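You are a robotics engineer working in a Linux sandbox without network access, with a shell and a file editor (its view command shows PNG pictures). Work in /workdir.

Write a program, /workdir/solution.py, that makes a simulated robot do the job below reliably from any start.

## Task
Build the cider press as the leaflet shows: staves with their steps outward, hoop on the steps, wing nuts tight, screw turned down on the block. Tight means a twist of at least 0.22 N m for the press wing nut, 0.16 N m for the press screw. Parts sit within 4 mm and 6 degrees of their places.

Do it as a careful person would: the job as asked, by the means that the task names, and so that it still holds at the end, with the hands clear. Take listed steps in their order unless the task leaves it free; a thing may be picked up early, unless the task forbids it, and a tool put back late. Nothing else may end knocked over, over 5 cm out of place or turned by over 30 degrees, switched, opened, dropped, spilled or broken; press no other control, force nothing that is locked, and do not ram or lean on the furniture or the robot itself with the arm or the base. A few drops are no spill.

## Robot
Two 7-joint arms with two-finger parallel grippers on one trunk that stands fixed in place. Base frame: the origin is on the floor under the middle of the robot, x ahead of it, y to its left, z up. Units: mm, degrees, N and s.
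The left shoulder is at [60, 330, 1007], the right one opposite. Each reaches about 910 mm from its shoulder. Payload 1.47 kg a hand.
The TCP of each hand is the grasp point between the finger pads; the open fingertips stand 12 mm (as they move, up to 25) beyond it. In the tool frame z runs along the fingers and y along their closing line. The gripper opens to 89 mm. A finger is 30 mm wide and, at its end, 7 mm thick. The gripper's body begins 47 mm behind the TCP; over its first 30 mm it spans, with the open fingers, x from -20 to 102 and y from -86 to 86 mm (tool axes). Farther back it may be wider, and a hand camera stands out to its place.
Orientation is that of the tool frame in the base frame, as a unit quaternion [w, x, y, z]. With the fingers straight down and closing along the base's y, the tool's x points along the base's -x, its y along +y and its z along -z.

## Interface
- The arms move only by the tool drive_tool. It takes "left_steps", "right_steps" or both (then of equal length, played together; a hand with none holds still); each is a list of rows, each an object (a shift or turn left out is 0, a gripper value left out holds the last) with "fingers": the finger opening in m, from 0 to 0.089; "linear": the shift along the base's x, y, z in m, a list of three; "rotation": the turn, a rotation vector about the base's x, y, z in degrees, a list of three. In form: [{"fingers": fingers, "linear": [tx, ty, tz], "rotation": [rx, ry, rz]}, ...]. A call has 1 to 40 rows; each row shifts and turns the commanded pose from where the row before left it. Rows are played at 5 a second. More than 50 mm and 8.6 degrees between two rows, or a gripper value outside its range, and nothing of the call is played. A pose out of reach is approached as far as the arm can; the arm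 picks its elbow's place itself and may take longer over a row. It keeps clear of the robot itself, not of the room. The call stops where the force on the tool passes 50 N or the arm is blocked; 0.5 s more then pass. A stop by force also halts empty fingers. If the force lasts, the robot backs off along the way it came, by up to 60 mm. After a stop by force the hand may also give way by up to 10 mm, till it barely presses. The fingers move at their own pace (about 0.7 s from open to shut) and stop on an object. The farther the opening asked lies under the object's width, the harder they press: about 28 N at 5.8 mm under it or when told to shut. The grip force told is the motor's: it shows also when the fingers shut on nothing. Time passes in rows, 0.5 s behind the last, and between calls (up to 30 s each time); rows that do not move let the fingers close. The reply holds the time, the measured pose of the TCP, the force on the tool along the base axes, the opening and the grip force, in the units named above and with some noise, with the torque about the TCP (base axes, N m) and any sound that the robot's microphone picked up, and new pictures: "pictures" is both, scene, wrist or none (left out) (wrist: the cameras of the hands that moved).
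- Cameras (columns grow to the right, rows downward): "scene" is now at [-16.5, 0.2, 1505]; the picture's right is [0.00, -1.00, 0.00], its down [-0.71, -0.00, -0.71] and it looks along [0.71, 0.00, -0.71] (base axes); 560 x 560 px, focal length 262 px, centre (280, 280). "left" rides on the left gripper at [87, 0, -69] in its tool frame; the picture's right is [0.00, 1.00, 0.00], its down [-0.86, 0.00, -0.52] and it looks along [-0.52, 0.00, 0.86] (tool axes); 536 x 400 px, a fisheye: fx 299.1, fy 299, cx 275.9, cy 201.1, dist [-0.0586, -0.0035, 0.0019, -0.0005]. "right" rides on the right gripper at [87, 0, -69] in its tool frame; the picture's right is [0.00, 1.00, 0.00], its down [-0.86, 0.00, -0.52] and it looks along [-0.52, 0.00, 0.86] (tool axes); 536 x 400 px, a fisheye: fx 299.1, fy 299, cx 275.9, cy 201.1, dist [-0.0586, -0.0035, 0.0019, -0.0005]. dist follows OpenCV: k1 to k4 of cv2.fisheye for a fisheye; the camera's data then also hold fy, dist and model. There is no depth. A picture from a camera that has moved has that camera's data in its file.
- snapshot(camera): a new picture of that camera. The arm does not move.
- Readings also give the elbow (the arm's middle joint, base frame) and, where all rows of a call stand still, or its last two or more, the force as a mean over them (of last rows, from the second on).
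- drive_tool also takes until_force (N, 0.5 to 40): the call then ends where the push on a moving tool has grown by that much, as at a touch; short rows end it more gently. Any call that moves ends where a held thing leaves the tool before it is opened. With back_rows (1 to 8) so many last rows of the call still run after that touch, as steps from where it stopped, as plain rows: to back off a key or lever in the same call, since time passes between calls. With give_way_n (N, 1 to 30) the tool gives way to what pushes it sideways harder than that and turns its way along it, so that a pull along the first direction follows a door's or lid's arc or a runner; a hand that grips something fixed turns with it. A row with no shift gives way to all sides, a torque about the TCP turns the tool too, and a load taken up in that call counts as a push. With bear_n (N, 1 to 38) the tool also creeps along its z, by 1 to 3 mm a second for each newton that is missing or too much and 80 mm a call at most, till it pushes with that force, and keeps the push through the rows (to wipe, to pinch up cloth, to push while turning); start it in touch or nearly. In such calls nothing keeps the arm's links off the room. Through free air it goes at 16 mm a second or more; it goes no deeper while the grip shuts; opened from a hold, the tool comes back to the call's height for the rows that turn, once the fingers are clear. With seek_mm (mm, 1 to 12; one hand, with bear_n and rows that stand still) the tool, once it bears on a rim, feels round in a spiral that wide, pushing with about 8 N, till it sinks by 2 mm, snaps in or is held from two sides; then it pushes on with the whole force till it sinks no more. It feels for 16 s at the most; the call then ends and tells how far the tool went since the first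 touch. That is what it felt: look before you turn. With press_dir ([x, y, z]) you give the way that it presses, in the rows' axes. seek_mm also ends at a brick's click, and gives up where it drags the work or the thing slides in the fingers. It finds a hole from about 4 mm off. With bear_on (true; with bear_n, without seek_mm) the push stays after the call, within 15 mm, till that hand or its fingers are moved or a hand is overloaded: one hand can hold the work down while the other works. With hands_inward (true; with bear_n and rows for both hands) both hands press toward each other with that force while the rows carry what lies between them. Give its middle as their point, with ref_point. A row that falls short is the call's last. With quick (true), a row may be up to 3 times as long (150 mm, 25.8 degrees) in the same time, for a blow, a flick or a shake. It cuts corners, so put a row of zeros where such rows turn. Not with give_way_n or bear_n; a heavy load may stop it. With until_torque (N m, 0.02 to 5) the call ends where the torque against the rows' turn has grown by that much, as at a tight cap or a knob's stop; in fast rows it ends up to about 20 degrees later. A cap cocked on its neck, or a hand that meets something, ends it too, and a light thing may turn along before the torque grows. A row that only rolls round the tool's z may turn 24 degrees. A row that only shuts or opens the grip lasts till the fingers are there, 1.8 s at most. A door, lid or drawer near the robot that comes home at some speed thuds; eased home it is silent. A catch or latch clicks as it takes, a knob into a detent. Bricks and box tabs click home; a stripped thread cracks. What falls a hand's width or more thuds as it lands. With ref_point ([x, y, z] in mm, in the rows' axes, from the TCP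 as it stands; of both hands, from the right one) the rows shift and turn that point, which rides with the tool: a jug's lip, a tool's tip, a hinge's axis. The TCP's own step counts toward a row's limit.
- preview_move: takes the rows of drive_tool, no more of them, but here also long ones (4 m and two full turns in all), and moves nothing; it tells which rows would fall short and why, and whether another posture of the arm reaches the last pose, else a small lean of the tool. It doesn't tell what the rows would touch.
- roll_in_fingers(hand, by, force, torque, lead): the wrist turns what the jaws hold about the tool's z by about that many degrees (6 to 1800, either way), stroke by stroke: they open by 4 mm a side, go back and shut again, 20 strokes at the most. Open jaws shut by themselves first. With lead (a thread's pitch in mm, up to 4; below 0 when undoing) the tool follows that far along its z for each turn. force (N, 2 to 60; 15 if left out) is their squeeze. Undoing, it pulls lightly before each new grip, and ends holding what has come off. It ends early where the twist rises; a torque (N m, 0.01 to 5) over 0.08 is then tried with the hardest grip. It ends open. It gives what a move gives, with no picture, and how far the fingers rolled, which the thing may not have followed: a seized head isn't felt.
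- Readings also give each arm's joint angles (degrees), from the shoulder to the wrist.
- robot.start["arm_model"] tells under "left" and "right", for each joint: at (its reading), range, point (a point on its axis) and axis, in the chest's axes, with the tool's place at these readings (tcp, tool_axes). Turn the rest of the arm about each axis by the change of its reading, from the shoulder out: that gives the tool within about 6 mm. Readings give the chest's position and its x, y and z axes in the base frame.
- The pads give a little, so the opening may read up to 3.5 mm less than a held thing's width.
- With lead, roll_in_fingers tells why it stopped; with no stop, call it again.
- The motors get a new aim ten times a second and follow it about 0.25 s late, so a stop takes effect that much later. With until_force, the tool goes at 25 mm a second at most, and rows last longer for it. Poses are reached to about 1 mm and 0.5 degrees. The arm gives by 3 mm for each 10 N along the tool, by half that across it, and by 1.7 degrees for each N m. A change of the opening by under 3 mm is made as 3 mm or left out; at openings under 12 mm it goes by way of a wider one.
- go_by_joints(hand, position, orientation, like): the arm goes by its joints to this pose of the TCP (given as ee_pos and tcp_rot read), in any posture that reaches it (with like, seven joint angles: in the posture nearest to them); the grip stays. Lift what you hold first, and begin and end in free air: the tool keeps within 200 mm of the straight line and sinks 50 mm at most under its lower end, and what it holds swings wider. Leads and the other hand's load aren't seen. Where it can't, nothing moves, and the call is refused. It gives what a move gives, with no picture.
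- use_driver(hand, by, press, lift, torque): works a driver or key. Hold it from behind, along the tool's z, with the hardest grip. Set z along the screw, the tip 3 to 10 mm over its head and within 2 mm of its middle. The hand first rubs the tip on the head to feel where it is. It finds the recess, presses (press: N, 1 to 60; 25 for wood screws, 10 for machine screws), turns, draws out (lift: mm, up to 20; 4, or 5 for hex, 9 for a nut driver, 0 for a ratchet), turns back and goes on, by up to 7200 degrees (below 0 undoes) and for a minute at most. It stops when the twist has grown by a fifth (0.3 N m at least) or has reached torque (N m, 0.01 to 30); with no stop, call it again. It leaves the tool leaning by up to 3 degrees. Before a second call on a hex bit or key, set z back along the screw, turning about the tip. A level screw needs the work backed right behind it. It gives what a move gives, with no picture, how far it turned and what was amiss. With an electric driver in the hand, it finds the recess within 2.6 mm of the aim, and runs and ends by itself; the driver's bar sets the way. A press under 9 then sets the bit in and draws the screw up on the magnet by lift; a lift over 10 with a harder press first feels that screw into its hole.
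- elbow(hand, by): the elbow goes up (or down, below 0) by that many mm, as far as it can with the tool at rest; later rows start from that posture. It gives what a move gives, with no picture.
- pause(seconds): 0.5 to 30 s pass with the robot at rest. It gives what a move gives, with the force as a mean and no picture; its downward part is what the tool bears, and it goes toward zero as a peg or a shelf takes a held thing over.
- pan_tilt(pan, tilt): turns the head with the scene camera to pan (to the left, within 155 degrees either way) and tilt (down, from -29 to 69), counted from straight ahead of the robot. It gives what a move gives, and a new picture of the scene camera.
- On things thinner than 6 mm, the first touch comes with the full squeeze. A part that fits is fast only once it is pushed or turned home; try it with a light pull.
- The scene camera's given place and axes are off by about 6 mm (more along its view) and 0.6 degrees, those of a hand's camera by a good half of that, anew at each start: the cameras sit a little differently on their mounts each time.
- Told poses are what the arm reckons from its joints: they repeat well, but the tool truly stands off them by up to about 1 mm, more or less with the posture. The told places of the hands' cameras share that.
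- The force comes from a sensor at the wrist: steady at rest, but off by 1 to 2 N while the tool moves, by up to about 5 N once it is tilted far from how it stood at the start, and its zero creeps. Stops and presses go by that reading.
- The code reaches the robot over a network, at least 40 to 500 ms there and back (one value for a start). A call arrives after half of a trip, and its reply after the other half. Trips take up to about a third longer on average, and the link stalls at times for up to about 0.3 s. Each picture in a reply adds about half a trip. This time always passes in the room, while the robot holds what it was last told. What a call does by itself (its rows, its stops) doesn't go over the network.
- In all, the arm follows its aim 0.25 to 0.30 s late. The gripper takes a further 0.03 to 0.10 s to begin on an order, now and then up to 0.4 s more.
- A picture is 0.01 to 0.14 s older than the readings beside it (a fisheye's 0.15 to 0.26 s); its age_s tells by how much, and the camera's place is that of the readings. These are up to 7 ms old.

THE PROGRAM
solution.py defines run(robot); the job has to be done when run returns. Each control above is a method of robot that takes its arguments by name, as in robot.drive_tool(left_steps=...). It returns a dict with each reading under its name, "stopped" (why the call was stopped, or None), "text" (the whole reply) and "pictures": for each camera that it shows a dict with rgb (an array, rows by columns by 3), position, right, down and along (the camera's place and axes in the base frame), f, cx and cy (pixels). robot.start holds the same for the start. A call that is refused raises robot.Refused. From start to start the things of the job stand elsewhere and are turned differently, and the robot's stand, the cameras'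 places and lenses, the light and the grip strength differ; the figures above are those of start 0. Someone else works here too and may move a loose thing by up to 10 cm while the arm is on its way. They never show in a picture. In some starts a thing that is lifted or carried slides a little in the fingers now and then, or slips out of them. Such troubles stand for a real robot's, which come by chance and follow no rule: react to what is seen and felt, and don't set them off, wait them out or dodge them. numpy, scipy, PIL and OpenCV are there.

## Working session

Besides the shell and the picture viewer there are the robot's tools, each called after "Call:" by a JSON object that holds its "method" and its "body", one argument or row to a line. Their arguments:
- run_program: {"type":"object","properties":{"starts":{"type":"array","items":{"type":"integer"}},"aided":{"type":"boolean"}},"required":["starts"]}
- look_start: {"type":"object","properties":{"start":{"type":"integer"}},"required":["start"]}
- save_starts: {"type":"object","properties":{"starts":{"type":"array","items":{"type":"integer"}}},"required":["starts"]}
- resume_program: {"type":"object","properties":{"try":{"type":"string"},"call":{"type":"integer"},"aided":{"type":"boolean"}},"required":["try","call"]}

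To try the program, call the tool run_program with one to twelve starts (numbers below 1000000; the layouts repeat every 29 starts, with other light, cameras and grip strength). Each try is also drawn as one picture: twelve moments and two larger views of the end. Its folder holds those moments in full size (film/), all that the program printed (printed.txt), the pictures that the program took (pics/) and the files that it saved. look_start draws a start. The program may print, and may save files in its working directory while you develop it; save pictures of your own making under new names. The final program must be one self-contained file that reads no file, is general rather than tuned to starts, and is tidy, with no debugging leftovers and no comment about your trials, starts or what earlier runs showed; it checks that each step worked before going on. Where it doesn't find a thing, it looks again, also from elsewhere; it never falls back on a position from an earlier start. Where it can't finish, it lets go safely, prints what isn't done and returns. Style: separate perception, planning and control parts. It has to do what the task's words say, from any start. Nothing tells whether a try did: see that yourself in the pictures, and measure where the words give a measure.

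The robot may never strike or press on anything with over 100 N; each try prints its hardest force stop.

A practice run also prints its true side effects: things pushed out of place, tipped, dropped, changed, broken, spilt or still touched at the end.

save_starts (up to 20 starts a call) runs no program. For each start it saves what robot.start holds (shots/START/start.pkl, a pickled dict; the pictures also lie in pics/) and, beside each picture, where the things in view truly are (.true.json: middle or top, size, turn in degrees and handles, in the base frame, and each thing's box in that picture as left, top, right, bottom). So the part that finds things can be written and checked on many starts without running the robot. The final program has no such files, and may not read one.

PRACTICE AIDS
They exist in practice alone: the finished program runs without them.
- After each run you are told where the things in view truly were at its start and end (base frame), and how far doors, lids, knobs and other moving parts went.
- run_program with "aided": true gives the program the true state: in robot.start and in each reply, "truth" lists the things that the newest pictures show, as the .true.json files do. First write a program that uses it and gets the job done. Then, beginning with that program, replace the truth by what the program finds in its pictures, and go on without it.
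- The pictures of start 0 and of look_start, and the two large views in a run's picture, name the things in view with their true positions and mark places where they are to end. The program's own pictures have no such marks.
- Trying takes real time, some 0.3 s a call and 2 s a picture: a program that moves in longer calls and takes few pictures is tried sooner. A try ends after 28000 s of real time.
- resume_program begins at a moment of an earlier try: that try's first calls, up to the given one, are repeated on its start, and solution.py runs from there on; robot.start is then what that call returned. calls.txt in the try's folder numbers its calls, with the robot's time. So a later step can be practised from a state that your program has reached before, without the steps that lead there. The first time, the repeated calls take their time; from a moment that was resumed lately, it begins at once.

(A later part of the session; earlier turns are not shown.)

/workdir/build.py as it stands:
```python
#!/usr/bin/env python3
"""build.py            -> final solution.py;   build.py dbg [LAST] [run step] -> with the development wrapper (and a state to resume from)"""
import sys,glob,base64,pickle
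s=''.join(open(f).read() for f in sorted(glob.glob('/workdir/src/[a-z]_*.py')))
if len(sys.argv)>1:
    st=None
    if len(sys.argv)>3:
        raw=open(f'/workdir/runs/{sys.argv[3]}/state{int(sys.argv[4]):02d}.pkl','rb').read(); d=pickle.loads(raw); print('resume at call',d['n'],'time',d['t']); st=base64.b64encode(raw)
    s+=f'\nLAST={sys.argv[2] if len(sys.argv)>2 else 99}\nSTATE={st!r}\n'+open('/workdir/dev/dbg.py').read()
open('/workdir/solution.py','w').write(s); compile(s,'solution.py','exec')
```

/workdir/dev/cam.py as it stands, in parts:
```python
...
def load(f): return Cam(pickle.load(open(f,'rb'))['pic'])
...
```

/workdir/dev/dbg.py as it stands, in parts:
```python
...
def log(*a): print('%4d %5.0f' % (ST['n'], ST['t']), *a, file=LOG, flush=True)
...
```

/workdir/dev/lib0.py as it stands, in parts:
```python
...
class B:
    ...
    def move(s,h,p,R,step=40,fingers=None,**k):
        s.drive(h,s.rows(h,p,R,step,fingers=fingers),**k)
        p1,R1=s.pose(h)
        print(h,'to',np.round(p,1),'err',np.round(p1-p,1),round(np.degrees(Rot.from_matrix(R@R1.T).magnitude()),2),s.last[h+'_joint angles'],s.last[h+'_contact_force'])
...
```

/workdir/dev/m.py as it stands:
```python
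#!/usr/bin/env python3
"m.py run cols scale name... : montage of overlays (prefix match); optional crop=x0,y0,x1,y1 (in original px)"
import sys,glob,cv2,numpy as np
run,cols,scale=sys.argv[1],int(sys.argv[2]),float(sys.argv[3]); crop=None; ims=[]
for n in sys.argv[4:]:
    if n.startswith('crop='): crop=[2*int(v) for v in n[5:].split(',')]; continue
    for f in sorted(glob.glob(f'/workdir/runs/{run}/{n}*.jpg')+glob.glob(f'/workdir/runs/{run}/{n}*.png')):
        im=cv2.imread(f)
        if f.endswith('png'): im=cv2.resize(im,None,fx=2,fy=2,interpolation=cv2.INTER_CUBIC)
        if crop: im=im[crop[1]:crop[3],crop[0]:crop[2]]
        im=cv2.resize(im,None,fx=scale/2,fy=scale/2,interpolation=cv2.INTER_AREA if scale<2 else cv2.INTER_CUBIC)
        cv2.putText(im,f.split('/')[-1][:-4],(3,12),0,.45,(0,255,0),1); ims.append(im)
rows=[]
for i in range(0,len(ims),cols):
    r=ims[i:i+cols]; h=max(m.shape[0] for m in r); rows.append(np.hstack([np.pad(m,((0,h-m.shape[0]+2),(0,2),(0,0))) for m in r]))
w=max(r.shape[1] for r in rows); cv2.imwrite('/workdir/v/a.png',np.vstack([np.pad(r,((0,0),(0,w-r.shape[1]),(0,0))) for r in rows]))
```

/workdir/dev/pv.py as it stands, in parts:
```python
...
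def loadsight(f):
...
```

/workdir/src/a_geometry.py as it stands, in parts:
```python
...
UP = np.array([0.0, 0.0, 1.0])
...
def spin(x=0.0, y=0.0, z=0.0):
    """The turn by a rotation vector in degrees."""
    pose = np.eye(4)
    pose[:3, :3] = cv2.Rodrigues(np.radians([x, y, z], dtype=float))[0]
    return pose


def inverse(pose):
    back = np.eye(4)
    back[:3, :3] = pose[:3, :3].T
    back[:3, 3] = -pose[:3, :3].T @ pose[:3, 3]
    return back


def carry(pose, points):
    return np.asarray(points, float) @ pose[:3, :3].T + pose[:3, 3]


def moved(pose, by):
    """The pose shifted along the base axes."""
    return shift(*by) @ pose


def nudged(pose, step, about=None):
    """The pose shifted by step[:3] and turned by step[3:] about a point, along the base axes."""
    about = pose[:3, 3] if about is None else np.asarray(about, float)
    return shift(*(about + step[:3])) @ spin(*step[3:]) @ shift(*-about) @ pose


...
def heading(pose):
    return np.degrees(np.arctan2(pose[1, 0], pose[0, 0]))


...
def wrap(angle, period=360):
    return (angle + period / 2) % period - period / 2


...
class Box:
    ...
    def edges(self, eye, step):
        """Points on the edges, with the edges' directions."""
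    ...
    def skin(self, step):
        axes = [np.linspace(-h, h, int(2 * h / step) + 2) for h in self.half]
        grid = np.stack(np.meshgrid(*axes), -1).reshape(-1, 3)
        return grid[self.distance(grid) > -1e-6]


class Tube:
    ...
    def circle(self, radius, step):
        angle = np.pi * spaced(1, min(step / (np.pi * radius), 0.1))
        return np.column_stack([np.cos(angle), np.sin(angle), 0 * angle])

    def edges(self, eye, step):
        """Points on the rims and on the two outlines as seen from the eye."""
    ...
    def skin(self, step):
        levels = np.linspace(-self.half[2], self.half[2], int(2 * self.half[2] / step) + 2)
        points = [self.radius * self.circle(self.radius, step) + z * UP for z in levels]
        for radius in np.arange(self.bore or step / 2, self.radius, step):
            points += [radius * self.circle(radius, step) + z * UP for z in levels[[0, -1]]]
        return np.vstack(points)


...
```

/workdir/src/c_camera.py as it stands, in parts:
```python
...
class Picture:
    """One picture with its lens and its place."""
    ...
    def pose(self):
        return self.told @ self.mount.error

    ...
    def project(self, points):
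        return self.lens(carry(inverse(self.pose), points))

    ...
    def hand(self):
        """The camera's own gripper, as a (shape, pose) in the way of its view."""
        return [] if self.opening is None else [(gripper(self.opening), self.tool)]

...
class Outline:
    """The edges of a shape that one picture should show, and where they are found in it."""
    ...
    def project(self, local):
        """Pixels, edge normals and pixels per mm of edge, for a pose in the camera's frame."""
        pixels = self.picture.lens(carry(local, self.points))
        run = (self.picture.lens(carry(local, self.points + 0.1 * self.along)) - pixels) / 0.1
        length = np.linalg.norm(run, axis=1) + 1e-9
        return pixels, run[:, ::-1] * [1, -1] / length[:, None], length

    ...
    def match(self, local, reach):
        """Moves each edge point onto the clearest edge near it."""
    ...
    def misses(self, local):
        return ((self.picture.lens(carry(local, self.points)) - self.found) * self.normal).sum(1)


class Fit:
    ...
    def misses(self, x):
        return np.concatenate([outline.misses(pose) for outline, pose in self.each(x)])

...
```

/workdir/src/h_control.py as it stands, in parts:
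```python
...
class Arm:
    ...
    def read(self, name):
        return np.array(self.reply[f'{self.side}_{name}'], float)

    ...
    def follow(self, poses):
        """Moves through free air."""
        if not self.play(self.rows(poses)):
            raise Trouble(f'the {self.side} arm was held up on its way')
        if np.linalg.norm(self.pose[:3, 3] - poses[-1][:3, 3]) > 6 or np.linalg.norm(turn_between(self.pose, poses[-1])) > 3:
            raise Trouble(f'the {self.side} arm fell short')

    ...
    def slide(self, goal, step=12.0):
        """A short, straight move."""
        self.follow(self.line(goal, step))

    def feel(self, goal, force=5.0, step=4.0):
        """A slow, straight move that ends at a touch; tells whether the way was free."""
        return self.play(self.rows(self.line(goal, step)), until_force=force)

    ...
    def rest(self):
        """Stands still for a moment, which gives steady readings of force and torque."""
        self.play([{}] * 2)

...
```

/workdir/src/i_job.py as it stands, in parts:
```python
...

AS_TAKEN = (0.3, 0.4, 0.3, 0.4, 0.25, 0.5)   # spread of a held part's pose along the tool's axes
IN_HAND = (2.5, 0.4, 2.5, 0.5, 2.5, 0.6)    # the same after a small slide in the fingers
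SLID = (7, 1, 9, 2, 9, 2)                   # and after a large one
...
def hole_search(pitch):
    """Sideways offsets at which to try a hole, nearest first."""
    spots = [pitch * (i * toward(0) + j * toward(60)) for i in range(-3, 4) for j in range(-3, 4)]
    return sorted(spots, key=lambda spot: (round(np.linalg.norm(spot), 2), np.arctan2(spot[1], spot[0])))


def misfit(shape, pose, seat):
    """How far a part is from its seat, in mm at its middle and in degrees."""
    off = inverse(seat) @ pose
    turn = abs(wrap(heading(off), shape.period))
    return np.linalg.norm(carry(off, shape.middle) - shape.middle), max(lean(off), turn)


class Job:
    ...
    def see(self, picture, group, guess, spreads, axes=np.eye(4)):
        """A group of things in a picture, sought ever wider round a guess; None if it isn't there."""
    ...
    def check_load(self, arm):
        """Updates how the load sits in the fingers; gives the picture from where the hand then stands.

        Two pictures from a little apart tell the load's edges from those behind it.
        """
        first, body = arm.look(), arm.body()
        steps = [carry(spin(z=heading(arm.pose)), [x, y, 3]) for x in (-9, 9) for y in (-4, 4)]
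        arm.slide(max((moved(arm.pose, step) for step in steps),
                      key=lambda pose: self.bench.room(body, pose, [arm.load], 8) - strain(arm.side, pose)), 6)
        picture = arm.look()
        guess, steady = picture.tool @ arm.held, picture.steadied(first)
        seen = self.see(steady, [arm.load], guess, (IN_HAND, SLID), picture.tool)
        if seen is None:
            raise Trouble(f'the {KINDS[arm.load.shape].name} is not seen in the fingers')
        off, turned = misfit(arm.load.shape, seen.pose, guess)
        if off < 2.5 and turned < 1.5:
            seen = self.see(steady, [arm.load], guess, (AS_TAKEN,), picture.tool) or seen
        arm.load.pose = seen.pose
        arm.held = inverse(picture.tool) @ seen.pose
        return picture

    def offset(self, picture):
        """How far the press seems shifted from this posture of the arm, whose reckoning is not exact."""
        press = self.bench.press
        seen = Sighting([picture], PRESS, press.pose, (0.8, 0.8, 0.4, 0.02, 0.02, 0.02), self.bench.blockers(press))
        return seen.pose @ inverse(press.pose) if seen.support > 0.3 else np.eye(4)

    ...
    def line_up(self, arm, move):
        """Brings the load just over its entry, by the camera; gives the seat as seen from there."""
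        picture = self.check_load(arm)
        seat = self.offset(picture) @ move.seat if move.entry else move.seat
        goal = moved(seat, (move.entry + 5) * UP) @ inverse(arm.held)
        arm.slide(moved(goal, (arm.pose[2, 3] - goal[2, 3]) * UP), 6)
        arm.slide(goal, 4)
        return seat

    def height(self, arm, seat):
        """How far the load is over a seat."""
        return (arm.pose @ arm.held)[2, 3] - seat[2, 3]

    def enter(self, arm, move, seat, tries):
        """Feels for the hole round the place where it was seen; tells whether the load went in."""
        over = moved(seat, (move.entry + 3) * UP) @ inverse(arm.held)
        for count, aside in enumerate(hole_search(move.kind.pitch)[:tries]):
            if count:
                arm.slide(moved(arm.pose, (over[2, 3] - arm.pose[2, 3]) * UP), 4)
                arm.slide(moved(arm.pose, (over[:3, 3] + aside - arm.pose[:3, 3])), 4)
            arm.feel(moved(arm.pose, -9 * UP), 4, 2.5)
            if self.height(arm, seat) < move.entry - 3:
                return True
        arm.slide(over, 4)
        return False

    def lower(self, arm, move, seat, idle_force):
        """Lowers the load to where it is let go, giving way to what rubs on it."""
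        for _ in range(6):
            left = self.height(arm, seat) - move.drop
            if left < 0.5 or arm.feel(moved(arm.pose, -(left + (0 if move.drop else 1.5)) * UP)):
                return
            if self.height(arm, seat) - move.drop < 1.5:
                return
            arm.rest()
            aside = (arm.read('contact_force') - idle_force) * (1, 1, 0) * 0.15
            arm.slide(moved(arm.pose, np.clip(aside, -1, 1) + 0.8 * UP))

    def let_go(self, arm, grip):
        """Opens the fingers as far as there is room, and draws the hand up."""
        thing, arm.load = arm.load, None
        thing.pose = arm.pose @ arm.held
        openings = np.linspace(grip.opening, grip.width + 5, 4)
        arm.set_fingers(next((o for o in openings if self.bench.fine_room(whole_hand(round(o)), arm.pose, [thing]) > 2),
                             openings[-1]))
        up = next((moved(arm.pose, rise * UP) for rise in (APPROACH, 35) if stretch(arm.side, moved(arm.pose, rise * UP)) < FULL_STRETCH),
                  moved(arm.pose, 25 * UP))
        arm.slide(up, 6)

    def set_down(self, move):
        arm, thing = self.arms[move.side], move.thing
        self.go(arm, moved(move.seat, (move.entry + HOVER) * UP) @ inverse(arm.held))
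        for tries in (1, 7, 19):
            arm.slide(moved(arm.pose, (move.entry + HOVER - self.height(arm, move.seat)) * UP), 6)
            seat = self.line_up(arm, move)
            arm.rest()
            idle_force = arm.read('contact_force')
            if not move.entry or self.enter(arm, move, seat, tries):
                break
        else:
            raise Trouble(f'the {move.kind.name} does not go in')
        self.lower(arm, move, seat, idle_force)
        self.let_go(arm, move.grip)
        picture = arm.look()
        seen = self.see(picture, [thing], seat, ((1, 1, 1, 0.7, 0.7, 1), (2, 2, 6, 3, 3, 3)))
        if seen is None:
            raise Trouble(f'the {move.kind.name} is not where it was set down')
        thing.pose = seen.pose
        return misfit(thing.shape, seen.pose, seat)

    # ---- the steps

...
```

Call:
{"method": "run_program", "body": {
  "starts": [0,1,3,5],
  "aided": true
}}

```text
start 0: the program ran to its end; ended at 277 s after 133 calls; force stops 0; side effects: cider stave is still touched; picture: runs/018_start0/film.png
truly, at the start (base frame, mm): oak stave middle [565.0, 287.0, 806.0], turned -88.0 degrees; oak stave middle [611.0, 289.0, 806.0], turned -88.0 degrees; oak stave middle [657.0, 291.0, 806.0], turned -88.0 degrees; oak stave middle [567.0, 235.0, 806.0], turned -88.0 degrees; oak stave middle [613.0, 237.0, 806.0], turned -88.0 degrees; oak stave middle [659.0, 239.0, 806.0], turned -88.0 degrees; oak stave middle [574.0, -208.0, 806.0], turned -89.0 degrees; oak stave middle [620.0, -208.0, 806.0], turned -89.0 degrees; oak stave middle [666.0, -207.0, 806.0], turned -89.0 degrees; oak stave middle [575.0, -260.0, 806.0], turned -89.0 degrees; oak stave middle [621.0, -260.0, 806.0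], turned -89.0 degrees; oak stave middle [667.0, -259.0, 806.0], turned -89.0 degrees; basket hoop middle [781.0, 311.0, 751.0], turned -91.0 degrees; pressing block middle [862.0, -224.0, 805.0], turned -91.0 degrees; crossbeam middle [570.0, 22.0, 753.0], turned -96.0 degrees; brass collar middle [678.0, 446.0, 744.0], turned -93.0 degrees
truly, at the end (base frame, mm): oak stave middle [815.0, 10.0, 820.0], turned 90.0 degrees; oak stave middle [611.0, 289.0, 806.0], turned -88.0 degrees; oak stave middle [657.0, 291.0, 806.0], turned -88.0 degrees; oak stave middle [780.0, 71.0, 820.0], turned 150.0 degrees; oak stave middle [737.0, 77.0, 856.0], turned 180.0 degrees; oak stave middle [659.0, 239.0, 806.0], turned -88.0 degrees; oak stave middle [574.0, -208.0, 806.0], turned -89.0 degrees; oak stave middle [620.0, -208.0, 806.0], turned -89.0 degrees; oak stave middle [666.0, -207.0, 806.0], turned -89.0 degrees; oak stave middle [806.0, 45.0, 820.0], turned 120.0 degrees; oak stave middle [621.0, -260.0, 806.0], turned -89.0 degrees; oak stave middle [667.0, -259.0, 806.0], turned -89.0 degrees; basket hoop middle [781.0, 311.0, 751.0], turned -91.0 degrees; pressing block middle [862.0, -224.0, 805.0], turned -91.0 degrees; crossbeam middle [570.0, 22.0, 753.0], turned -96.0 degrees; brass collar middle [678.0, 446.0, 744.0], turned -93.0 degrees
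step 3 Trouble('the stave is not seen in the fingers')

start 1: the program ran to its end; ended at 150 s after 71 calls; force stops 0; side effects: none; picture: runs/018_start1/film.png
truly, at the start (base frame, mm): oak stave middle [551.0, 302.0, 806.0], turned -92.0 degrees; oak stave middle [597.0, 301.0, 806.0], turned -92.0 degrees; oak stave middle [643.0, 299.0, 806.0], turned -92.0 degrees; oak stave middle [549.0, 250.0, 806.0], turned -92.0 degrees; oak stave middle [595.0, 249.0, 806.0], turned -92.0 degrees; oak stave middle [641.0, 247.0, 806.0], turned -92.0 degrees; oak stave middle [599.0, -189.0, 806.0], turned -113.0 degrees; oak stave middle [642.0, -208.0, 806.0], turned -113.0 degrees; oak stave middle [684.0, -226.0, 806.0], turned -113.0 degrees; oak stave middle [579.0, -237.0, 806.0], turned -113.0 degrees; oak stave middle [621.0, -255.0, 806.0], turned -113.0 degrees; oak stave middle [663.0, -274.0, 806.0], turned -113.0 degrees; basket hoop middle [793.0, 288.0, 751.0], turned -92.0 degrees; pressing block middle [803.0, -237.0, 805.0], turned -86.0 degrees; crossbeam middle [558.0, 33.0, 753.0], turned -101.0 degrees; brass collar middle [582.0, 400.0, 744.0], turned -59.0 degrees
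truly, at the end (base frame, mm): oak stave middle [815.0, 10.0, 820.0], turned 90.0 degrees; oak stave middle [597.0, 301.0, 806.0], turned -92.0 degrees; oak stave middle [643.0, 299.0, 806.0], turned -92.0 degrees; oak stave middle [549.0, 250.0, 806.0], turned -92.0 degrees; oak stave middle [595.0, 249.0, 806.0], turned -92.0 degrees; oak stave middle [641.0, 247.0, 806.0], turned -92.0 degrees; oak stave middle [599.0, -189.0, 806.0], turned -113.0 degrees; oak stave middle [642.0, -208.0, 806.0], turned -113.0 degrees; oak stave middle [684.0, -226.0, 806.0], turned -113.0 degrees; oak stave middle [579.0, -237.0, 806.0], turned -113.0 degrees; oak stave middle [621.0, -255.0, 806.0], turned -113.0 degrees; oak stave middle [663.0, -274.0, 806.0], turned -113.0 degrees; basket hoop middle [793.0, 288.0, 751.0], turned -92.0 degrees; pressing block middle [803.0, -237.0, 805.0], turned -86.0 degrees; crossbeam middle [558.0, 33.0, 753.0], turned -101.0 degrees; brass collar middle [582.0, 400.0, 744.0], turned -59.0 degrees
step 1 Trouble('no grip brings the stave to its place')

start 3: the program ran to its end; ended at 322 s after 166 calls; force stops 0; side effects: none; picture: runs/018_start3/film.png
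truly, at the start (base frame, mm): oak stave middle [578.0, 295.0, 806.0], turned -91.0 degrees; oak stave middle [624.0, 294.0, 806.0], turned -91.0 degrees; oak stave middle [670.0, 294.0, 806.0], turned -91.0 degrees; oak stave middle [577.0, 243.0, 806.0], turned -91.0 degrees; oak stave middle [623.0, 242.0, 806.0], turned -91.0 degrees; oak stave middle [669.0, 242.0, 806.0], turned -91.0 degrees; oak stave middle [599.0, -211.0, 806.0], turned -95.0 degrees; oak stave middle [645.0, -215.0, 806.0], turned -95.0 degrees; oak stave middle [691.0, -219.0, 806.0], turned -95.0 degrees; oak stave middle [595.0, -263.0, 806.0], turned -95.0 degrees; oak stave middle [641.0, -267.0, 806.0], turned -95.0 degrees; oak stave middle [686.0, -271.0, 806.0], turned -95.0 degrees; basket hoop middle [846.0, 342.0, 751.0], turned -91.0 degrees; pressing block middle [805.0, -254.0, 805.0], turned -79.0 degrees; crossbeam middle [592.0, 39.0, 753.0], turned -93.0 degrees; brass collar middle [576.0, 379.0, 744.0], turned -87.0 degrees
truly, at the end (base frame, mm): oak stave middle [815.0, 9.0, 820.0], turned 90.0 degrees; oak stave middle [743.0, 94.0, 787.0], turned -105.0 degrees; oak stave middle [670.0, 294.0, 806.0], turned -91.0 degrees; oak stave middle [806.0, 44.0, 820.0], turned 121.0 degrees; oak stave middle [623.0, 242.0, 806.0], turned -91.0 degrees; oak stave middle [669.0, 242.0, 806.0], turned -91.0 degrees; oak stave middle [599.0, -211.0, 806.0], turned -95.0 degrees; oak stave middle [645.0, -215.0, 806.0], turned -95.0 degrees; oak stave middle [691.0, -219.0, 806.0], turned -95.0 degrees; oak stave middle [595.0, -263.0, 806.0], turned -95.0 degrees; oak stave middle [641.0, -267.0, 806.0], turned -95.0 degrees; oak stave middle [686.0, -271.0, 806.0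], turned -95.0 degrees; basket hoop middle [846.0, 342.0, 751.0], turned -91.0 degrees; pressing block middle [805.0, -254.0, 805.0], turned -79.0 degrees; crossbeam middle [592.0, 39.0, 753.0], turned -93.0 degrees; brass collar middle [576.0, 379.0, 744.0], turned -87.0 degrees
step 2 Trouble('the stave is not where it was set down')

start 5: the program ran to its end; ended at 433 s after 188 calls; force stops 0; side effects: none; picture: runs/018_start5/film.png
truly, at the start (base frame, mm): oak stave middle [546.0, 287.0, 806.0], turned -82.0 degrees; oak stave middle [592.0, 293.0, 806.0], turned -82.0 degrees; oak stave middle [637.0, 300.0, 806.0], turned -82.0 degrees; oak stave middle [554.0, 235.0, 806.0], turned -82.0 degrees; oak stave middle [599.0, 242.0, 806.0], turned -82.0 degrees; oak stave middle [645.0, 249.0, 806.0], turned -82.0 degrees; oak stave middle [572.0, -191.0, 806.0], turned -112.0 degrees; oak stave middle [615.0, -208.0, 806.0], turned -112.0 degrees; oak stave middle [658.0, -226.0, 806.0], turned -112.0 degrees; oak stave middle [553.0, -239.0, 806.0], turned -112.0 degrees; oak stave middle [595.0, -256.0, 806.0], turned -112.0 degrees; oak stave middle [638.0, -274.0, 806.0], turned -112.0 degrees; basket hoop middle [853.0, 333.0, 751.0], turned -70.0 degrees; pressing block middle [775.0, -220.0, 805.0], turned -86.0 degrees; crossbeam middle [562.0, 21.0, 753.0], turned -93.0 degrees; brass collar middle [681.0, 438.0, 744.0], turned -108.0 degrees
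truly, at the end (base frame, mm): oak stave middle [780.0, 71.0, 820.0], turned 150.0 degrees; oak stave middle [592.0, 293.0, 806.0], turned -82.0 degrees; oak stave middle [637.0, 300.0, 806.0], turned -82.0 degrees; oak stave middle [745.0, 80.0, 820.0], turned 179.0 degrees; oak stave middle [626.0, 113.0, 747.0], turned -1.0 degrees; oak stave middle [645.0, 249.0, 806.0], turned -82.0 degrees; oak stave middle [806.0, 45.0, 820.0], turned 120.0 degrees; oak stave middle [615.0, -208.0, 806.0], turned -112.0 degrees; oak stave middle [658.0, -226.0, 806.0], turned -112.0 degrees; oak stave middle [815.0, 10.0, 820.0], turned 90.0 degrees; oak stave middle [595.0, -256.0, 806.0], turned -112.0 degrees; oak stave middle [638.0, -274.0, 806.0], turned -112.0 degrees; basket hoop middle [853.0, 333.0, 751.0], turned -70.0 degrees; pressing block middle [775.0, -220.0, 805.0], turned -86.0 degrees; crossbeam middle [562.0, 21.0, 753.0], turned -93.0 degrees; brass collar middle [681.0, 438.0, 744.0], turned -108.0 degrees
step 4 Trouble('the stave is not where it was set down')
```

```bash
cd /workdir; cat > dev/l.sh <<'E'
#!/bin/bash
# l.sh run from [to] : log lines by call number
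awk -v a=$2 -v b=${3:-99999} '$1>=a && $1<=b' /workdir/runs/$1/log.txt | sed -e 's/ err \[.*//' -e 's/  */ /g' -e 's/\[ /[/g' -e 's/ \[\]$//' -e 's/^ //' | cut -c1-${W:-170}
E
chmod +x dev/l.sh; echo S3; dev/l.sh 018_start3 33; echo S0; dev/l.sh 018_start0 120; echo S1; W=330 dev/l.sh 018_start1 58
```

```text
S3
33 62 take stave left [577.6 295.4 746.5] to [814.9 9.9 760.5] h-1>-180 tilt-35 w28 drop0 st614/624
37 97 see ? 1 d [-0.1 -0.5 -0.5 0. 0. -0.1] s0.74 a0.93 n782
37 97 see STAVE 1 d [0. 0.1 -0.2 -0. -0.1 0.2] s0.94 a0.89 n75
39 101 > l [584.1 294.5 865.1] F [0.2, -0.2, -0.1] M [0.06, 0.04, 0.0] w 42.3
41 105 take -> w 27.9 q [-153. -57. 132. 57. 31. 114. -15.] F [0. -0.1 -0.6]
48 124 see STAVE 1 d [-1.8 -0.8 0.1 0.5 -0.6 -0.1] s0.77 a0.68 n225
48 124 see STAVE 1 d [-1.7 -0.8 -0. 0.3 -0.4 -0.4] s0.77 a0.68 n227
48 124 check_load -> est-true [0.9 -1.1 1.6] tilt 0.9/1
48 124 see PRESS 1 d [0.6 -1.7 0.7 -0. -0. 0. ] s0.99 a0.35 n1717
52 129 > l [809.3 8. 896.1] F [0.6, 0.1, -0.4] M [-0.01, 0.01, -0.03] w 27.9
52 129 enter -> True h16.5
53 131 > l [809.5 8.1 879.3] F [0.2, 0.7, 1.5] M [0.0, 0.0, -0.04] w 27.9
53 131 lower -> h-0.3
56 135 see STAVE 1 d [-1.1 -0.3 -1.3 0. 0.8 0.6] s0.86 a0.76 n154
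56 135 set_down -> [1.4 0.8]
56 135 == step 1 STAVE real 124
57 135 take stave left [576.5 242.9 746. ] to [520. 240. 740.5] h89>-90 tilt17 w8 drop0 st481/397
62 155 see ? 1 d [-0.5 -1.2 -0.8 0. -0.1 0.1] s0.80 a0.82 n798
62 155 see STAVE 1 d [0.3 0.3 0. 0. -0. -1. ] s0.75 a0.95 n134
64 159 > l [580. 238. 875.3] F [0.2, 0.2, 0.1] M [-0.01, 0.04, 0.0] w 20.4
66 162 take -> w 8.1 q [-100. -59. 94. 103. 44. 74. 71.] F [0.2 0.2 -0.5]
72 174 see STAVE 1 d [0.9 -0.8 0.4 0.5 0.2 0.3] s0.77 a0.78 n70
72 174 see STAVE 1 d [0.7 -0.8 0.4 0.5 0.2 0.2] s0.76 a0.78 n67
72 174 check_load -> est-true [0.5 0.6 -0.8] tilt 0.4/0
76 179 > l [518.4 244.1 869.5] F [0.0, 0.3, 0.1] M [-0.03, 0.01, -0.01] w 8.1
76 179 lower -> h-1.2
79 184 see STAVE 1 d [1. -1.6 -1.1 -0.2 0. 0.2] s0.84 a0.97 n92
79 184 set_down -> [2. 0.2]
83 193 take stave right [521. 238.4 739.4] to [805.6 44.9 760.5] h0>30 tilt40 w28 drop14 st569/611
87 200 see STAVE 1 d [-1.3 0.2 -0. 0. -0.1 -0.2] s0.81 a0.79 n92
89 203 > r [509.8 239.8 874.5] F [-1.1, 0.7, -1.0] M [-0.08, -0.23, -0.06] w 42.3
91 206 take -> w 27.9 q [-101. -45. 152. 78. -23. 42. 77.] F [-1. 1. -1.7]
97 218 see STAVE 1 d [0.6 -0. -1.3 0.4 -0.4 -0.4] s0.82 a0.65 n111
97 218 see STAVE 1 d [-0.2 0. -0.2 0.3 -0.3 -0.4] s0.80 a0.64 n111
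97 218 check_load -> est-true [0.2 0.3 -0.9] tilt 0.4/1
97 218 see PRESS 1 d [0.2 -0.3 -0.2 0. -0. 0. ] s0.95 a0.71 n449
101 224 > r [796.8 39.4 912.2] F [-0.4, 0.0, -1.2] M [0.05, -0.12, 0.01] w 27.9
101 224 enter -> True h16.4
102 225 > r [796.8 39.4 910.2] F [-0.7, 0.1, -1.6] M [0.06, -0.17, -0.02] w 27.9
102 225 lower -> h14.4
105 229 see STAVE 1 d [0.2 0.3 0.3 -0. -0. 0.2] s0.76 a0.70 n77
105 229 set_down -> [0.5 0.2]
105 229 == step 2 STAVE real 175
109 239 take stave left [623. 292.9 745.2] to [780. 70.6 760.5] h89>-30 tilt15 w8 drop4 st510/639
112 244 see ? 1 d [0.1 0.3 0.5 -0. 0. -0.3] s0.73 a0.93 n551
112 244 see STAVE 1 d [-0. 0.2 -0. 0. 0. -0.2] s0.75 a1.00 n84
114 248 > l [626.7 290.7 875.1] F [0.1, -0.1, 0.0] M [0.03, 0.04, -0.01] w 20.1
116 251 take -> w 8.1 q [29. 25. -24. 97. -6. 61. 99.] F [0.3 0.2 -0.6]
123 269 see STAVE 1 d [-2. -0.4 0.7 0.1 -0.6 -0.1] s0.58 a0.65 n81
123 269 see STAVE 1 d [-5.9 -1.5 0.6 1. -2.1 -0.3] s0.60 a0.73 n50
123 269 check_load -> est-true [-2.9 2.3 -2.6] tilt 2.6/1
123 269 see PRESS 1 d [0.5 -0.3 0. -0. 0. 0. ] s0.98 a0.50 n1296
127 274 > l [777.7 69.6 909.4] F [0.3, 0.3, 0.4] M [0.0, 0.07, -0.04] w 8.1
128 276 enter -> False h22.9
132 280 see STAVE 1 d [2.9 0.1 0.5 -0.1 1.3 0.2] s0.66 a0.70 n58
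132 280 see STAVE 1 d [0.1 0.2 0.1 -0.2 0. -0.1] s0.51 a0.67 n44
132 280 check_load -> est-true [-2.4 2. -2.5] tilt 0.3/2
132 280 see PRESS 1 d [0.5 -0.1 0.2 -0. 0. 0. ] s0.99 a0.51 n1240
136 286 > l [776.9 68.3 909.6] F [-1.0, 0.6, 0.2] M [0.12, 0.2, -0.02] w 8.1
139 289 > l [776.8 67.9 909.4] F [-1.4, 0.6, 3.0] M [0.06, 0.27, -0.05] w 8.1
142 292 > l [777.5 67.7 909.3] F [-1.9, 1.3, 3.2] M [0.16, 0.32, -0.03] w 8.1
145 297 > l [779.4 68.1 908.6] F [-1.8, 1.8, 2.7] M [0.16, 0.26, -0.02] w 8.1
145 297 enter -> True h16.4
146 298 > l [779.6 67.6 908.6] F [-0.1, 0.4, 0.0] M [0.04, 0.05, -0.02] w 8.1 ['stopped in r: the force on the tool changed by as much as w']
149 302 > l [780.3 68.8 908.8] F [-0.2, 0.0, 0.6] M [-0.02, -0.02, -0.02] w 8.1 ['stopped in r: the force on the tool changed by as much as w']
152 306 > l [780.7 69. 908.7] F [0.4, -0.1, 0.4] M [0.01, 0.04, -0.03] w 8.1 ['stopped in r: the force on the tool changed by as much as w']
155 309 > l [780.6 68.9 908.8] F [0.2, -0.1, 0.2] M [0.02, 0.04, -0.03] w 8.1 ['stopped in r: the force on the tool changed by as much as w']
158 312 > l [780.7 68.9 908.7] F [0.0, 0.0, 0.3] M [0.01, 0.02, -0.02] w 8.1 ['stopped in r: the force on the tool changed by as much as w']
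161 316 > l [780.1 68.9 908.8] F [0.2, -0.1, 0.3] M [0.0, -0.02, -0.02] w 8.1 ['stopped in r: the force on the tool changed by as much as w']
163 318 lower -> h17.4
166 322 see STAVE 1 d [-0.1 -0.6 -0.3 0.1 0.6 0.2] s0.11 a0.85 n68
166 322 see STAVE 1 d [-0.5 0.9 -3.1 4.4 -0.9 0.6] s0.14 a0.53 n80
166 322 !! set_down Trouble('the stave is not where it was set down')
166 322 real 221
S0
123 259 see ? 1 d [-0.3 -0.1 -0.7 0. 0.1 -0.1] s0.73 a0.93 n499
123 259 see STAVE 1 d [0.1 -0.4 -0. 0. -0. -0.1] s0.69 a0.98 n72
125 263 > l [617.2 224.8 872.1] F [-0.4, 0.2, 0.8] M [-0.11, -0.06, -0.03] w 20.0
127 266 take -> w 8.1 q [-7. 41. 44. 83. -55. 93. 137.] F [-0.5 0. 0.1]
133 277 see STAVE 1 d [5.7 0.1 -6.1 -0.1 -1. -0.1] s0.57 a0.15 n64
133 277 see STAVE 1 d [5.5 -0.6 -7. 0.1 -1.4 1.2] s0.45 a0.15 n48
133 277 !! check_load Trouble('the stave is not seen in the fingers')
133 277 !! set_down Trouble('the stave is not seen in the fingers')
133 277 real 206
S1
61 138 > l [805.8 11.8 898.2] F [-0.5, -0.3, 3.9] M [0.11, 0.12, 0.05] w 28.1
64 141 > l [804.3 9.7 898.1] F [0.4, -0.4, 1.1] M [0.01, -0.01, 0.03] w 28.1 ['stopped in r: the force on the tool changed by as much as w']
67 144 > l [806.3 9.4 892.6] F [0.5, -0.5, 0.2] M [0.02, -0.03, 0.04] w 28.1
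67 144 enter -> True h14.2
68 145 > l [806.2 9.4 878.4] F [0.2, -0.2, 2.3] M [0.05, -0.01, 0.05] w 28.1
68 145 lower -> h0.0
71 150 see STAVE 1 d [-0.4 0.1 1.3 0. 0.4 0.5] s0.73 a0.89 n171
71 150 set_down -> [1.3 0.5]
71 150 == step 1 STAVE real 135
71 150 real 136
```

```bash
cd /workdir && cat > dev/s.py <<'E'
#!/usr/bin/env python3
"s.py glob... : raw (brightened) + other + guess + fit crops of sighting pickles"
exec(open('/workdir/dev/pv.py').read())
def view(p,S,P,B,lo,hi,sc,gain=1.0):
    im=(np.clip(p.raw/255.*gain,0,1)**.75*255).astype(np.uint8)[lo[1]:hi[1],lo[0]:hi[0],::-1]; im=cv2.resize(im,None,fx=sc,fy=sc,interpolation=cv2.INTER_CUBIC)
    if S is not None:
        o=Outline(p,S,P,p.hand()+B); L=inverse(p.pose)@P
        if len(o.points)>3:
            o.match(L,2); good=(np.abs(o.misses(L))<.9)&(o.strength>.3)
            for q,g in zip(o.project(L)[0],good): cv2.circle(im,tuple(np.rint(((q-lo+.5)*sc-.5)*8).astype(int)),8,(255,255,0) if g else (255,0,255),-1,cv2.LINE_AA,3)
    return im
def box(p,S,P,pad=14):
    px=p.project(carry(P,S.skin())); return np.maximum(px.min(0)-pad,0).astype(int),np.minimum(px.max(0)+pad,p.size).astype(int)
if __name__=='__main__':
    ims=[]; cols=4
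    for g in sys.argv[1:]:
        for f in sorted(glob.glob('/workdir/runs/'+g+'*.pkl'))[:1]:
            p,d=loadsight(f); lo,hi=box(p,d['shape'],d['guess']); sc=min(5,420/(hi-lo).max())
            if d.get('other') is not None:
                q=Picture(d['other'],p.mount,p.opening); q.raw=np.asarray(d['other']['rgb']); ims.append(view(q,None,None,None,lo,hi,sc))
            ims+=[view(p,None,None,None,lo,hi,sc),view(p,d['shape'],d['guess'],d['blockers'],lo,hi,sc),view(p,d['shape'],d['pose'],d['blockers'],lo,hi,sc)]
    w=0;rows=[[]]
    for im in ims:
        if w+im.shape[1]>1500: rows.append([]); w=0
        rows[-1].append(im); w+=im.shape[1]+2
    rows=[np.hstack([np.pad(m,((0,max(x.shape[0] for x in r)-m.shape[0]+2),(0,2),(0,0))) for m in r]) for r in rows]
    w=max(r.shape[1] for r in rows); cv2.imwrite('/workdir/v/a.png',np.vstack([np.pad(r,((0,0),(0,w-r.shape[1]),(0,0))) for r in rows]))
E
chmod +x dev/s.py; dev/s.py 018_start0/o0133_S 018_start3/o0123_S;  echo S5; dev/l.sh 018_start5 33 | grep -v "see ?\|take ->" | cut -c1-110 | tail -n +6;  dev/l.sh 018_start1 45 57
```

```text
S5
48 145 check_load -> est-true [-0.8 0.5 -0.3] tilt 0.4/1
48 145 see PRESS 1 d [0.5 0.4 0.7 0. -0. -0. ] s0.87 a0.68 n462
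52 152 > r [804.9 9.7 896.1] F [0.4, -0.4, -0.9] M [0.05, 0.04, 0.01] w 28.0
52 152 enter -> True h16.0
53 154 > r [804.8 9.6 878.9] F [0.4, -0.7, -0.7] M [0.07, -0.06, 0.03] w 28.0
53 154 lower -> h-1.2
56 160 see STAVE 1 d [-0.5 -0.3 -1.1 0.1 0.1 0.2] s0.93 a0.73 n89
56 160 set_down -> [1.3 0.2]
56 160 == step 1 STAVE real 131
57 160 take stave right [573.5 -193.2 746.1] to [805.3 44.8 760.5] h158>30 tilt35 w28 drop14 st603/629
60 174 see STAVE 1 d [0. 0.1 0. 0. 0. 0.2] s0.62 a1.00 n87
62 178 > r [580.3 -195.8 881.3] F [0.0, -0.3, 0.6] M [0.04, -0.02, -0.01] w 42.5
71 204 see STAVE 1 d [0.3 1. 1.8 -0.4 -0. -0.6] s0.83 a0.77 n119
71 204 see STAVE 1 d [0.9 0.9 1. -0.2 -0.1 -0.4] s0.82 a0.76 n118
71 204 check_load -> est-true [-0.8 -0.9 -0.8] tilt 0.5/1
71 204 see PRESS 1 d [0.1 -0.4 0.7 0. -0. 0. ] s0.93 a0.59 n641
75 211 > r [799.1 39.6 915.4] F [0.3, -0.4, 1.3] M [0.08, -0.02, 0.04] w 28.0
76 212 enter -> False h21.5
80 218 see STAVE 1 d [-0.3 0.3 0.1 -0.2 -0.1 -0. ] s0.82 a0.77 n118
80 218 see STAVE 1 d [-0.1 0.3 -0.1 -0.1 -0.1 -0. ] s0.81 a0.77 n118
80 218 check_load -> est-true [-0.4 -1.1 -0.6] tilt 0.1/0
80 218 see PRESS 1 d [0.3 -0.2 0.5 -0. -0. -0. ] s0.95 a0.58 n669
84 226 > r [798.8 39.8 915.2] F [0.2, -0.1, 2.7] M [-0.02, 0.07, 0.02] w 28.0
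87 230 > r [797.6 39.9 911.9] F [0.7, 0.6, -0.7] M [0.17, 0.0, 0.05] w 28.0
87 230 enter -> True h14.8
88 232 > r [797.9 39.9 911.2] F [0.4, 0.6, -0.3] M [0.19, 0.05, 0.06] w 28.0
88 232 lower -> h14.1
91 237 see STAVE 1 d [-1.1 -0.5 -0.3 -0. 0.4 -0.2] s0.82 a0.87 n79
91 237 set_down -> [0.9 0.4]
91 237 == step 2 STAVE real 172
95 246 take stave left [545.6 286.1 746.5] to [779.7 70.5 760.5] h98>-30 tilt15 w8 drop4 st450/639
99 255 see STAVE 1 d [-0.1 -0. -0. 0. 0.1 0. ] s0.68 a1.00 n86
101 260 > l [549.8 284.1 875.5] F [-0.2, -0.1, 0.1] M [0.01, -0.03, -0.01] w 19.5
110 283 see STAVE 1 d [0.2 1. 3. -0.6 1. 0. ] s0.72 a0.64 n59
110 283 check_load -> est-true [-0.3 -0.3 -1.3] tilt 1.3/0
110 283 see PRESS 1 d [0.2 0.7 -0.3 -0. 0. -0. ] s0.99 a0.52 n1299
114 290 > l [777.1 68.8 910.9] F [0.9, -0.5, 1.2] M [-0.01, -0.02, 0.0] w 8.0
115 292 enter -> False h22.6
119 298 see STAVE 1 d [-2.4 -0.4 1.2 0.2 -0.8 0.1] s0.80 a0.66 n57
119 298 see STAVE 1 d [-0.2 -0.1 0.1 0.1 -0.1 -0.1] s0.71 a0.65 n60
119 298 check_load -> est-true [0.5 -0.2 -1.2] tilt 0.3/1
119 298 see PRESS 1 d [0.2 0.7 -0.6 -0. -0. -0. ] s0.99 a0.51 n1298
123 305 > l [776.7 68.6 909.7] F [0.5, -0.4, 0.1] M [0.0, 0.0, 0.02] w 8.0
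123 305 enter -> True h16.4
124 307 > l [776.8 69.1 897. ] F [1.3, -0.6, -0.5] M [-0.04, -0.12, 0.01] w 8.0
124 307 lower -> h3.7
127 312 see STAVE 1 d [-0.1 0.2 -0.7 -0.1 -0.2 -0.1] s0.85 a0.82 n77
127 312 set_down -> [0.8 0.2]
127 312 == step 3 STAVE real 209
128 312 take stave left [554. 235.6 745.2] to [744.7 79.8 760.5] h99>0 tilt35 w8 drop0 st510/530
131 323 see STAVE 1 d [-0. -0.3 -0. -0. 0.1 -0.3] s0.72 a0.98 n72
133 327 > l [558.8 225.1 872. ] F [-0.1, 0.1, 0.1] M [-0.03, -0.01, -0.01] w 20.0
141 345 see STAVE 1 d [-0.2 0.3 -0.4 -0.4 -1.5 -0.5] s0.41 a0.34 n31
141 345 see STAVE 1 d [2. 0.2 -3.2 0.2 -1.5 -1.1] s0.71 a0.31 n70
141 345 check_load -> est-true [1.9 0.6 2.6] tilt 1.5/1
141 345 see PRESS 1 d [-0. 0.9 -0. -0. -0. 0. ] s0.97 a0.57 n1015
145 352 > l [730.4 76.6 899.2] F [0.3, -0.3, -0.3] M [-0.02, -0.01, 0.01] w 8.0
145 352 enter -> True h15.8
146 355 > l [730.3 76.4 885.2] F [0.6, -0.4, 4.2] M [0.0, -0.05, 0.02] w 8.0
146 355 lower -> h1.9
149 361 see STAVE 1 d [0.3 -0.9 -0.7 -0. -0. -0.5] s0.91 a0.50 n58
149 361 set_down -> [1.2 0.5]
149 361 == step 4 STAVE real 230
150 361 take stave left [599.2 243.1 744.9] to [709.7 70.4 760.5] h99>30 tilt35 w8 drop0 st547/555
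153 372 see STAVE 1 d [-0.1 0.1 -0. 0. 0.1 -0.4] s0.78 a0.97 n72
155 376 > l [603.8 231.6 871.8] F [-0.1, 0.2, 0.1] M [-0.04, 0.0, -0.01] w 20.0
163 393 see STAVE 1 d [-0.5 0.3 0.9 -0.3 -1.4 -0.4] s0.61 a0.31 n51
163 393 see STAVE 1 d [-5.9 0.2 1.3 0.8 -3.3 -1.7] s0.58 a0.35 n31
163 393 check_load -> est-true [0.3 0.8 -5.4] tilt 2.8/1
163 393 see PRESS 1 d [0.3 0.6 -0.7 -0. 0. -0. ] s0.94 a0.57 n951
167 400 > l [699.6 61.2 906.5] F [-0.2, 0.1, -0.2] M [-0.02, 0.01, -0.02] w 8.0
167 400 enter -> True h15.9
168 402 > l [699.3 61. 904.7] F [0.0, -0.3, 0.2] M [0.01, -0.06, -0.01] w 8.0 ['stopped in r: the force on the
171 406 > l [699.5 60.5 904.5] F [-0.5, -0.1, 0.4] M [0.02, -0.01, 0.0] w 8.0 ['stopped in r: the force on the
174 411 > l [699.7 60.5 904.3] F [-0.3, -0.2, 0.6] M [-0.01, -0.03, -0.01] w 8.0 ['stopped in r: the force on 
177 415 > l [699.5 60.7 904.3] F [-0.1, -0.3, 0.4] M [-0.03, -0.05, -0.01] w 8.0 ['stopped in r: the force on 
180 420 > l [699.8 60.6 904.3] F [-0.3, -0.2, 0.8] M [-0.02, -0.01, -0.02] w 8.0 ['stopped in r: the force on 
183 424 > l [699.8 61. 904.3] F [-0.1, -0.5, 0.6] M [-0.03, -0.04, -0.01] w 8.0 ['stopped in r: the force on t
185 427 lower -> h14.4
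188 433 see STAVE 1 d [-0. -0. -0.2 0.2 -0.3 0.4] s0.31 a0.00 n55
188 433 see STAVE 1 d [3.8 -7.9 1.8 -7.5 -4.2 1.1] s0.57 a0.00 n41
188 433 !! set_down Trouble('the stave is not where it was set down')
188 433 real 261
48 122 see STAVE 1 d [-1.3 0.3 -0.5 -0.1 -0.7 0.2] s0.93 a0.82 n200
48 122 see STAVE 1 d [-1.3 0.3 -0.5 -0.1 -0.4 0.2] s0.94 a0.83 n198
48 122 check_load -> est-true [-0.2 0.9 1.1] tilt 1.0/1
48 122 see PRESS 1 d [-0.1 1.2 0.4 -0. 0. 0. ] s1.00 a0.34 n1777
52 127 > l [805.5 10.9 898.1] F [0.2, -0.2, 1.1] M [0.05, -0.05, 0.02] w 28.1 ['stopped in r: the force on the tool changed by as much as w']
53 128 enter -> False h22.6
57 132 see STAVE 1 d [-0. -0. -0. -0. -0.3 -0. ] s0.94 a0.67 n198
57 132 see STAVE 1 d [0. -0. -0. -0. -0.1 -0. ] s0.95 a0.66 n199
57 132 check_load -> est-true [-0.3 1. 0.8] tilt 0.3/0
57 132 see PRESS 1 d [-0.1 1.3 0.4 -0. 0. 0. ] s1.00 a0.32 n1807
```

View /workdir/v/a.png

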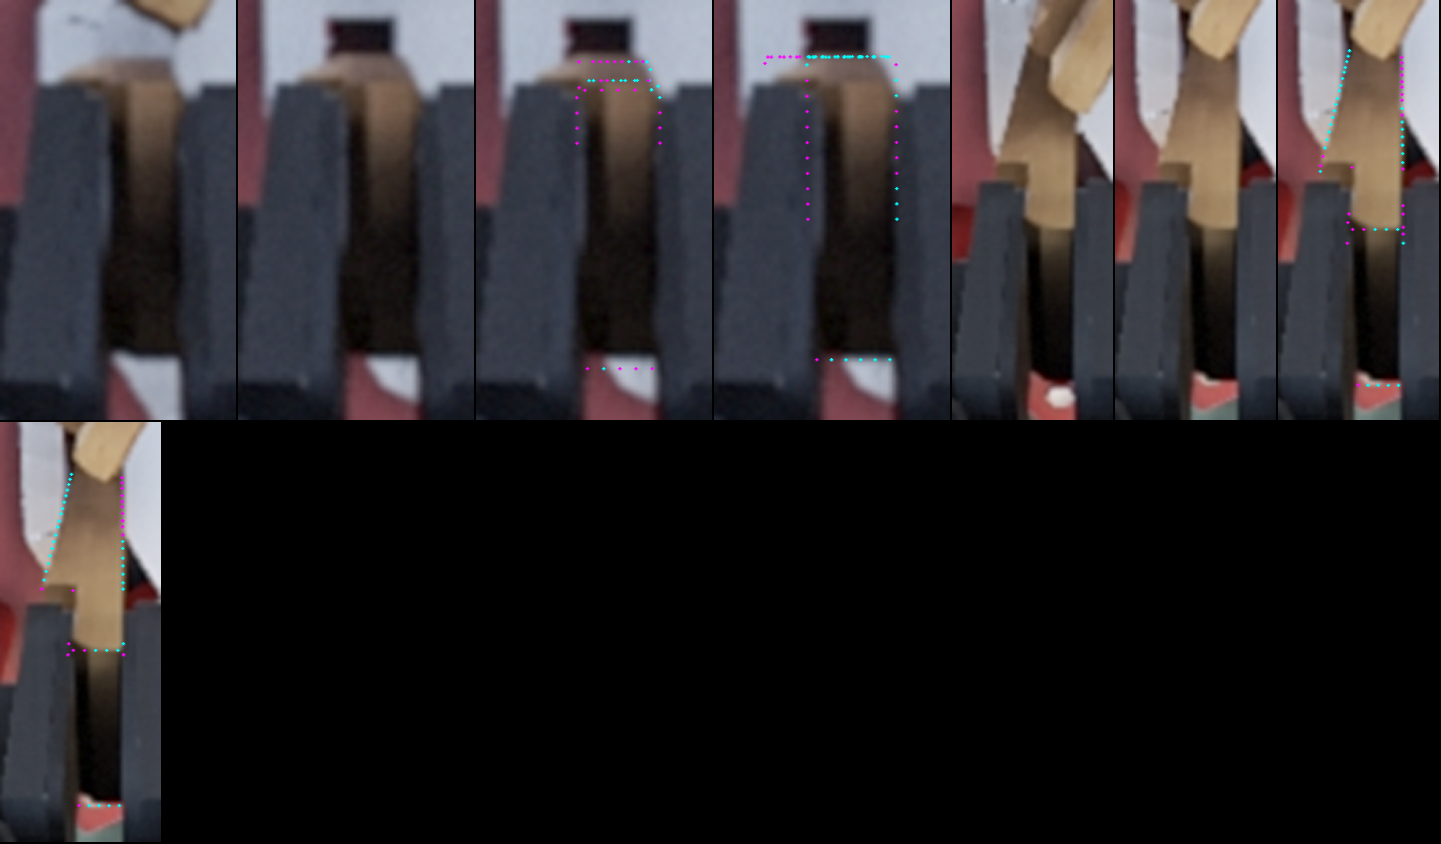

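```bash
cd /workdir
cat > dev/sub.py <<'E'
def sub(p,a,b):
    p='/workdir/'+p; s=open(p).read(); assert s.count(a)==1,(p,a,s.count(a)); open(p,'w').write(s.replace(a,b))
def between(p,a,b,new):
    p='/workdir/'+p; s=open(p).read(); i=s.index(a); j=s.index(b,i) if b else len(s); open(p,'w').write(s[:i]+new+s[j:])
E
python3 - <<'E'
exec(open('dev/sub.py').read())
p='src/i_job.py'
between(p,"        seen = self.see(steady, [arm.load], guess, (IN_HAND","    def offset(self",'''        seen = self.see(steady, [arm.load], guess, (AS_TAKEN,), picture.tool)
        self.see(steady, [arm.load], guess, (IN_HAND,), picture.tool)
        self.see(steady, [arm.load], guess, (SLID,), picture.tool)
        if seen and seen.support > 0.55:
            arm.held = inverse(picture.tool) @ seen.pose
        arm.load.pose = picture.tool @ arm.held
        return picture

''')
sub(p,"AS_TAKEN = (0.3, 0.4, 0.3, 0.4, 0.25, 0.5) ","AS_TAKEN = (0.02, 0.4, 0.02, 0.3, 0.01, 0.3)")
between(p,"    def enter(self","    def let_go(",'''    def enter(self, arm, move, seat, tries):
        """Feels for the hole round the place where it was seen; tells whether the load went in."""
        bottom = moved(seat, (max(move.entry - 10, move.drop) - 0.5) * UP) @ inverse(arm.held)
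        for count, aside in enumerate(hole_search(move.kind.pitch)[:tries]):
            goal = moved(bottom, aside)
            if count:
                arm.follow([moved(arm.pose, 2 * UP), over] + [level_with(goal, over)] * 2)
            arm.feel(goal, 3.5, 2)
            if self.height(arm, seat) < move.entry - 4.3:
                return True
            over = moved(arm.pose, 4 * UP)
        arm.slide(over, 4)
        return False

    def lower(self, arm, move, seat, idle_force):
        """Lowers the load to where it is let go, giving way to what rubs on it."""
        for _ in range(5):
            left = self.height(arm, seat) - move.drop
            if left < 0.8 or arm.feel(moved(arm.pose, -(left + (0 if move.drop else 1.5)) * UP)):
                return
            if self.height(arm, seat) - move.drop < 2:
                return
            arm.rest()
            aside = (arm.read('contact_force') - idle_force) * (1, 1, 0) * 0.15
            arm.slide(moved(arm.pose, np.clip(aside, -1, 1) + 0.8 * UP))

''')
sub(p,"arm.slide(moved(goal, (arm.pose[2, 3] - goal[2, 3]) * UP), 6)","arm.slide(level_with(goal, arm.pose), 6)")
sub(p,"for tries in (1, 7, 19):","for tries in (7, 37):")
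sub(p,"""        thing.pose = seen.pose
        return misfit(thing.shape, seen.pose, seat)""","""        thing.pose = seen.pose
        if move.entry and misfit(thing.shape, seen.pose, seat) < (3.2, 0):
            thing.pose = move.seat @ spin(z=wrap(heading(seen.pose) - heading(move.seat), thing.shape.period))
        return misfit(thing.shape, seen.pose, seat)""")
sub('src/a_geometry.py',"def nudged(pose",'''def level_with(pose, other):
    """The pose at the height of another."""
    return moved(pose, (other[2, 3] - pose[2, 3]) * UP)


def nudged(pose''')
E
./build.py dbg
```

```text
(no output)
```

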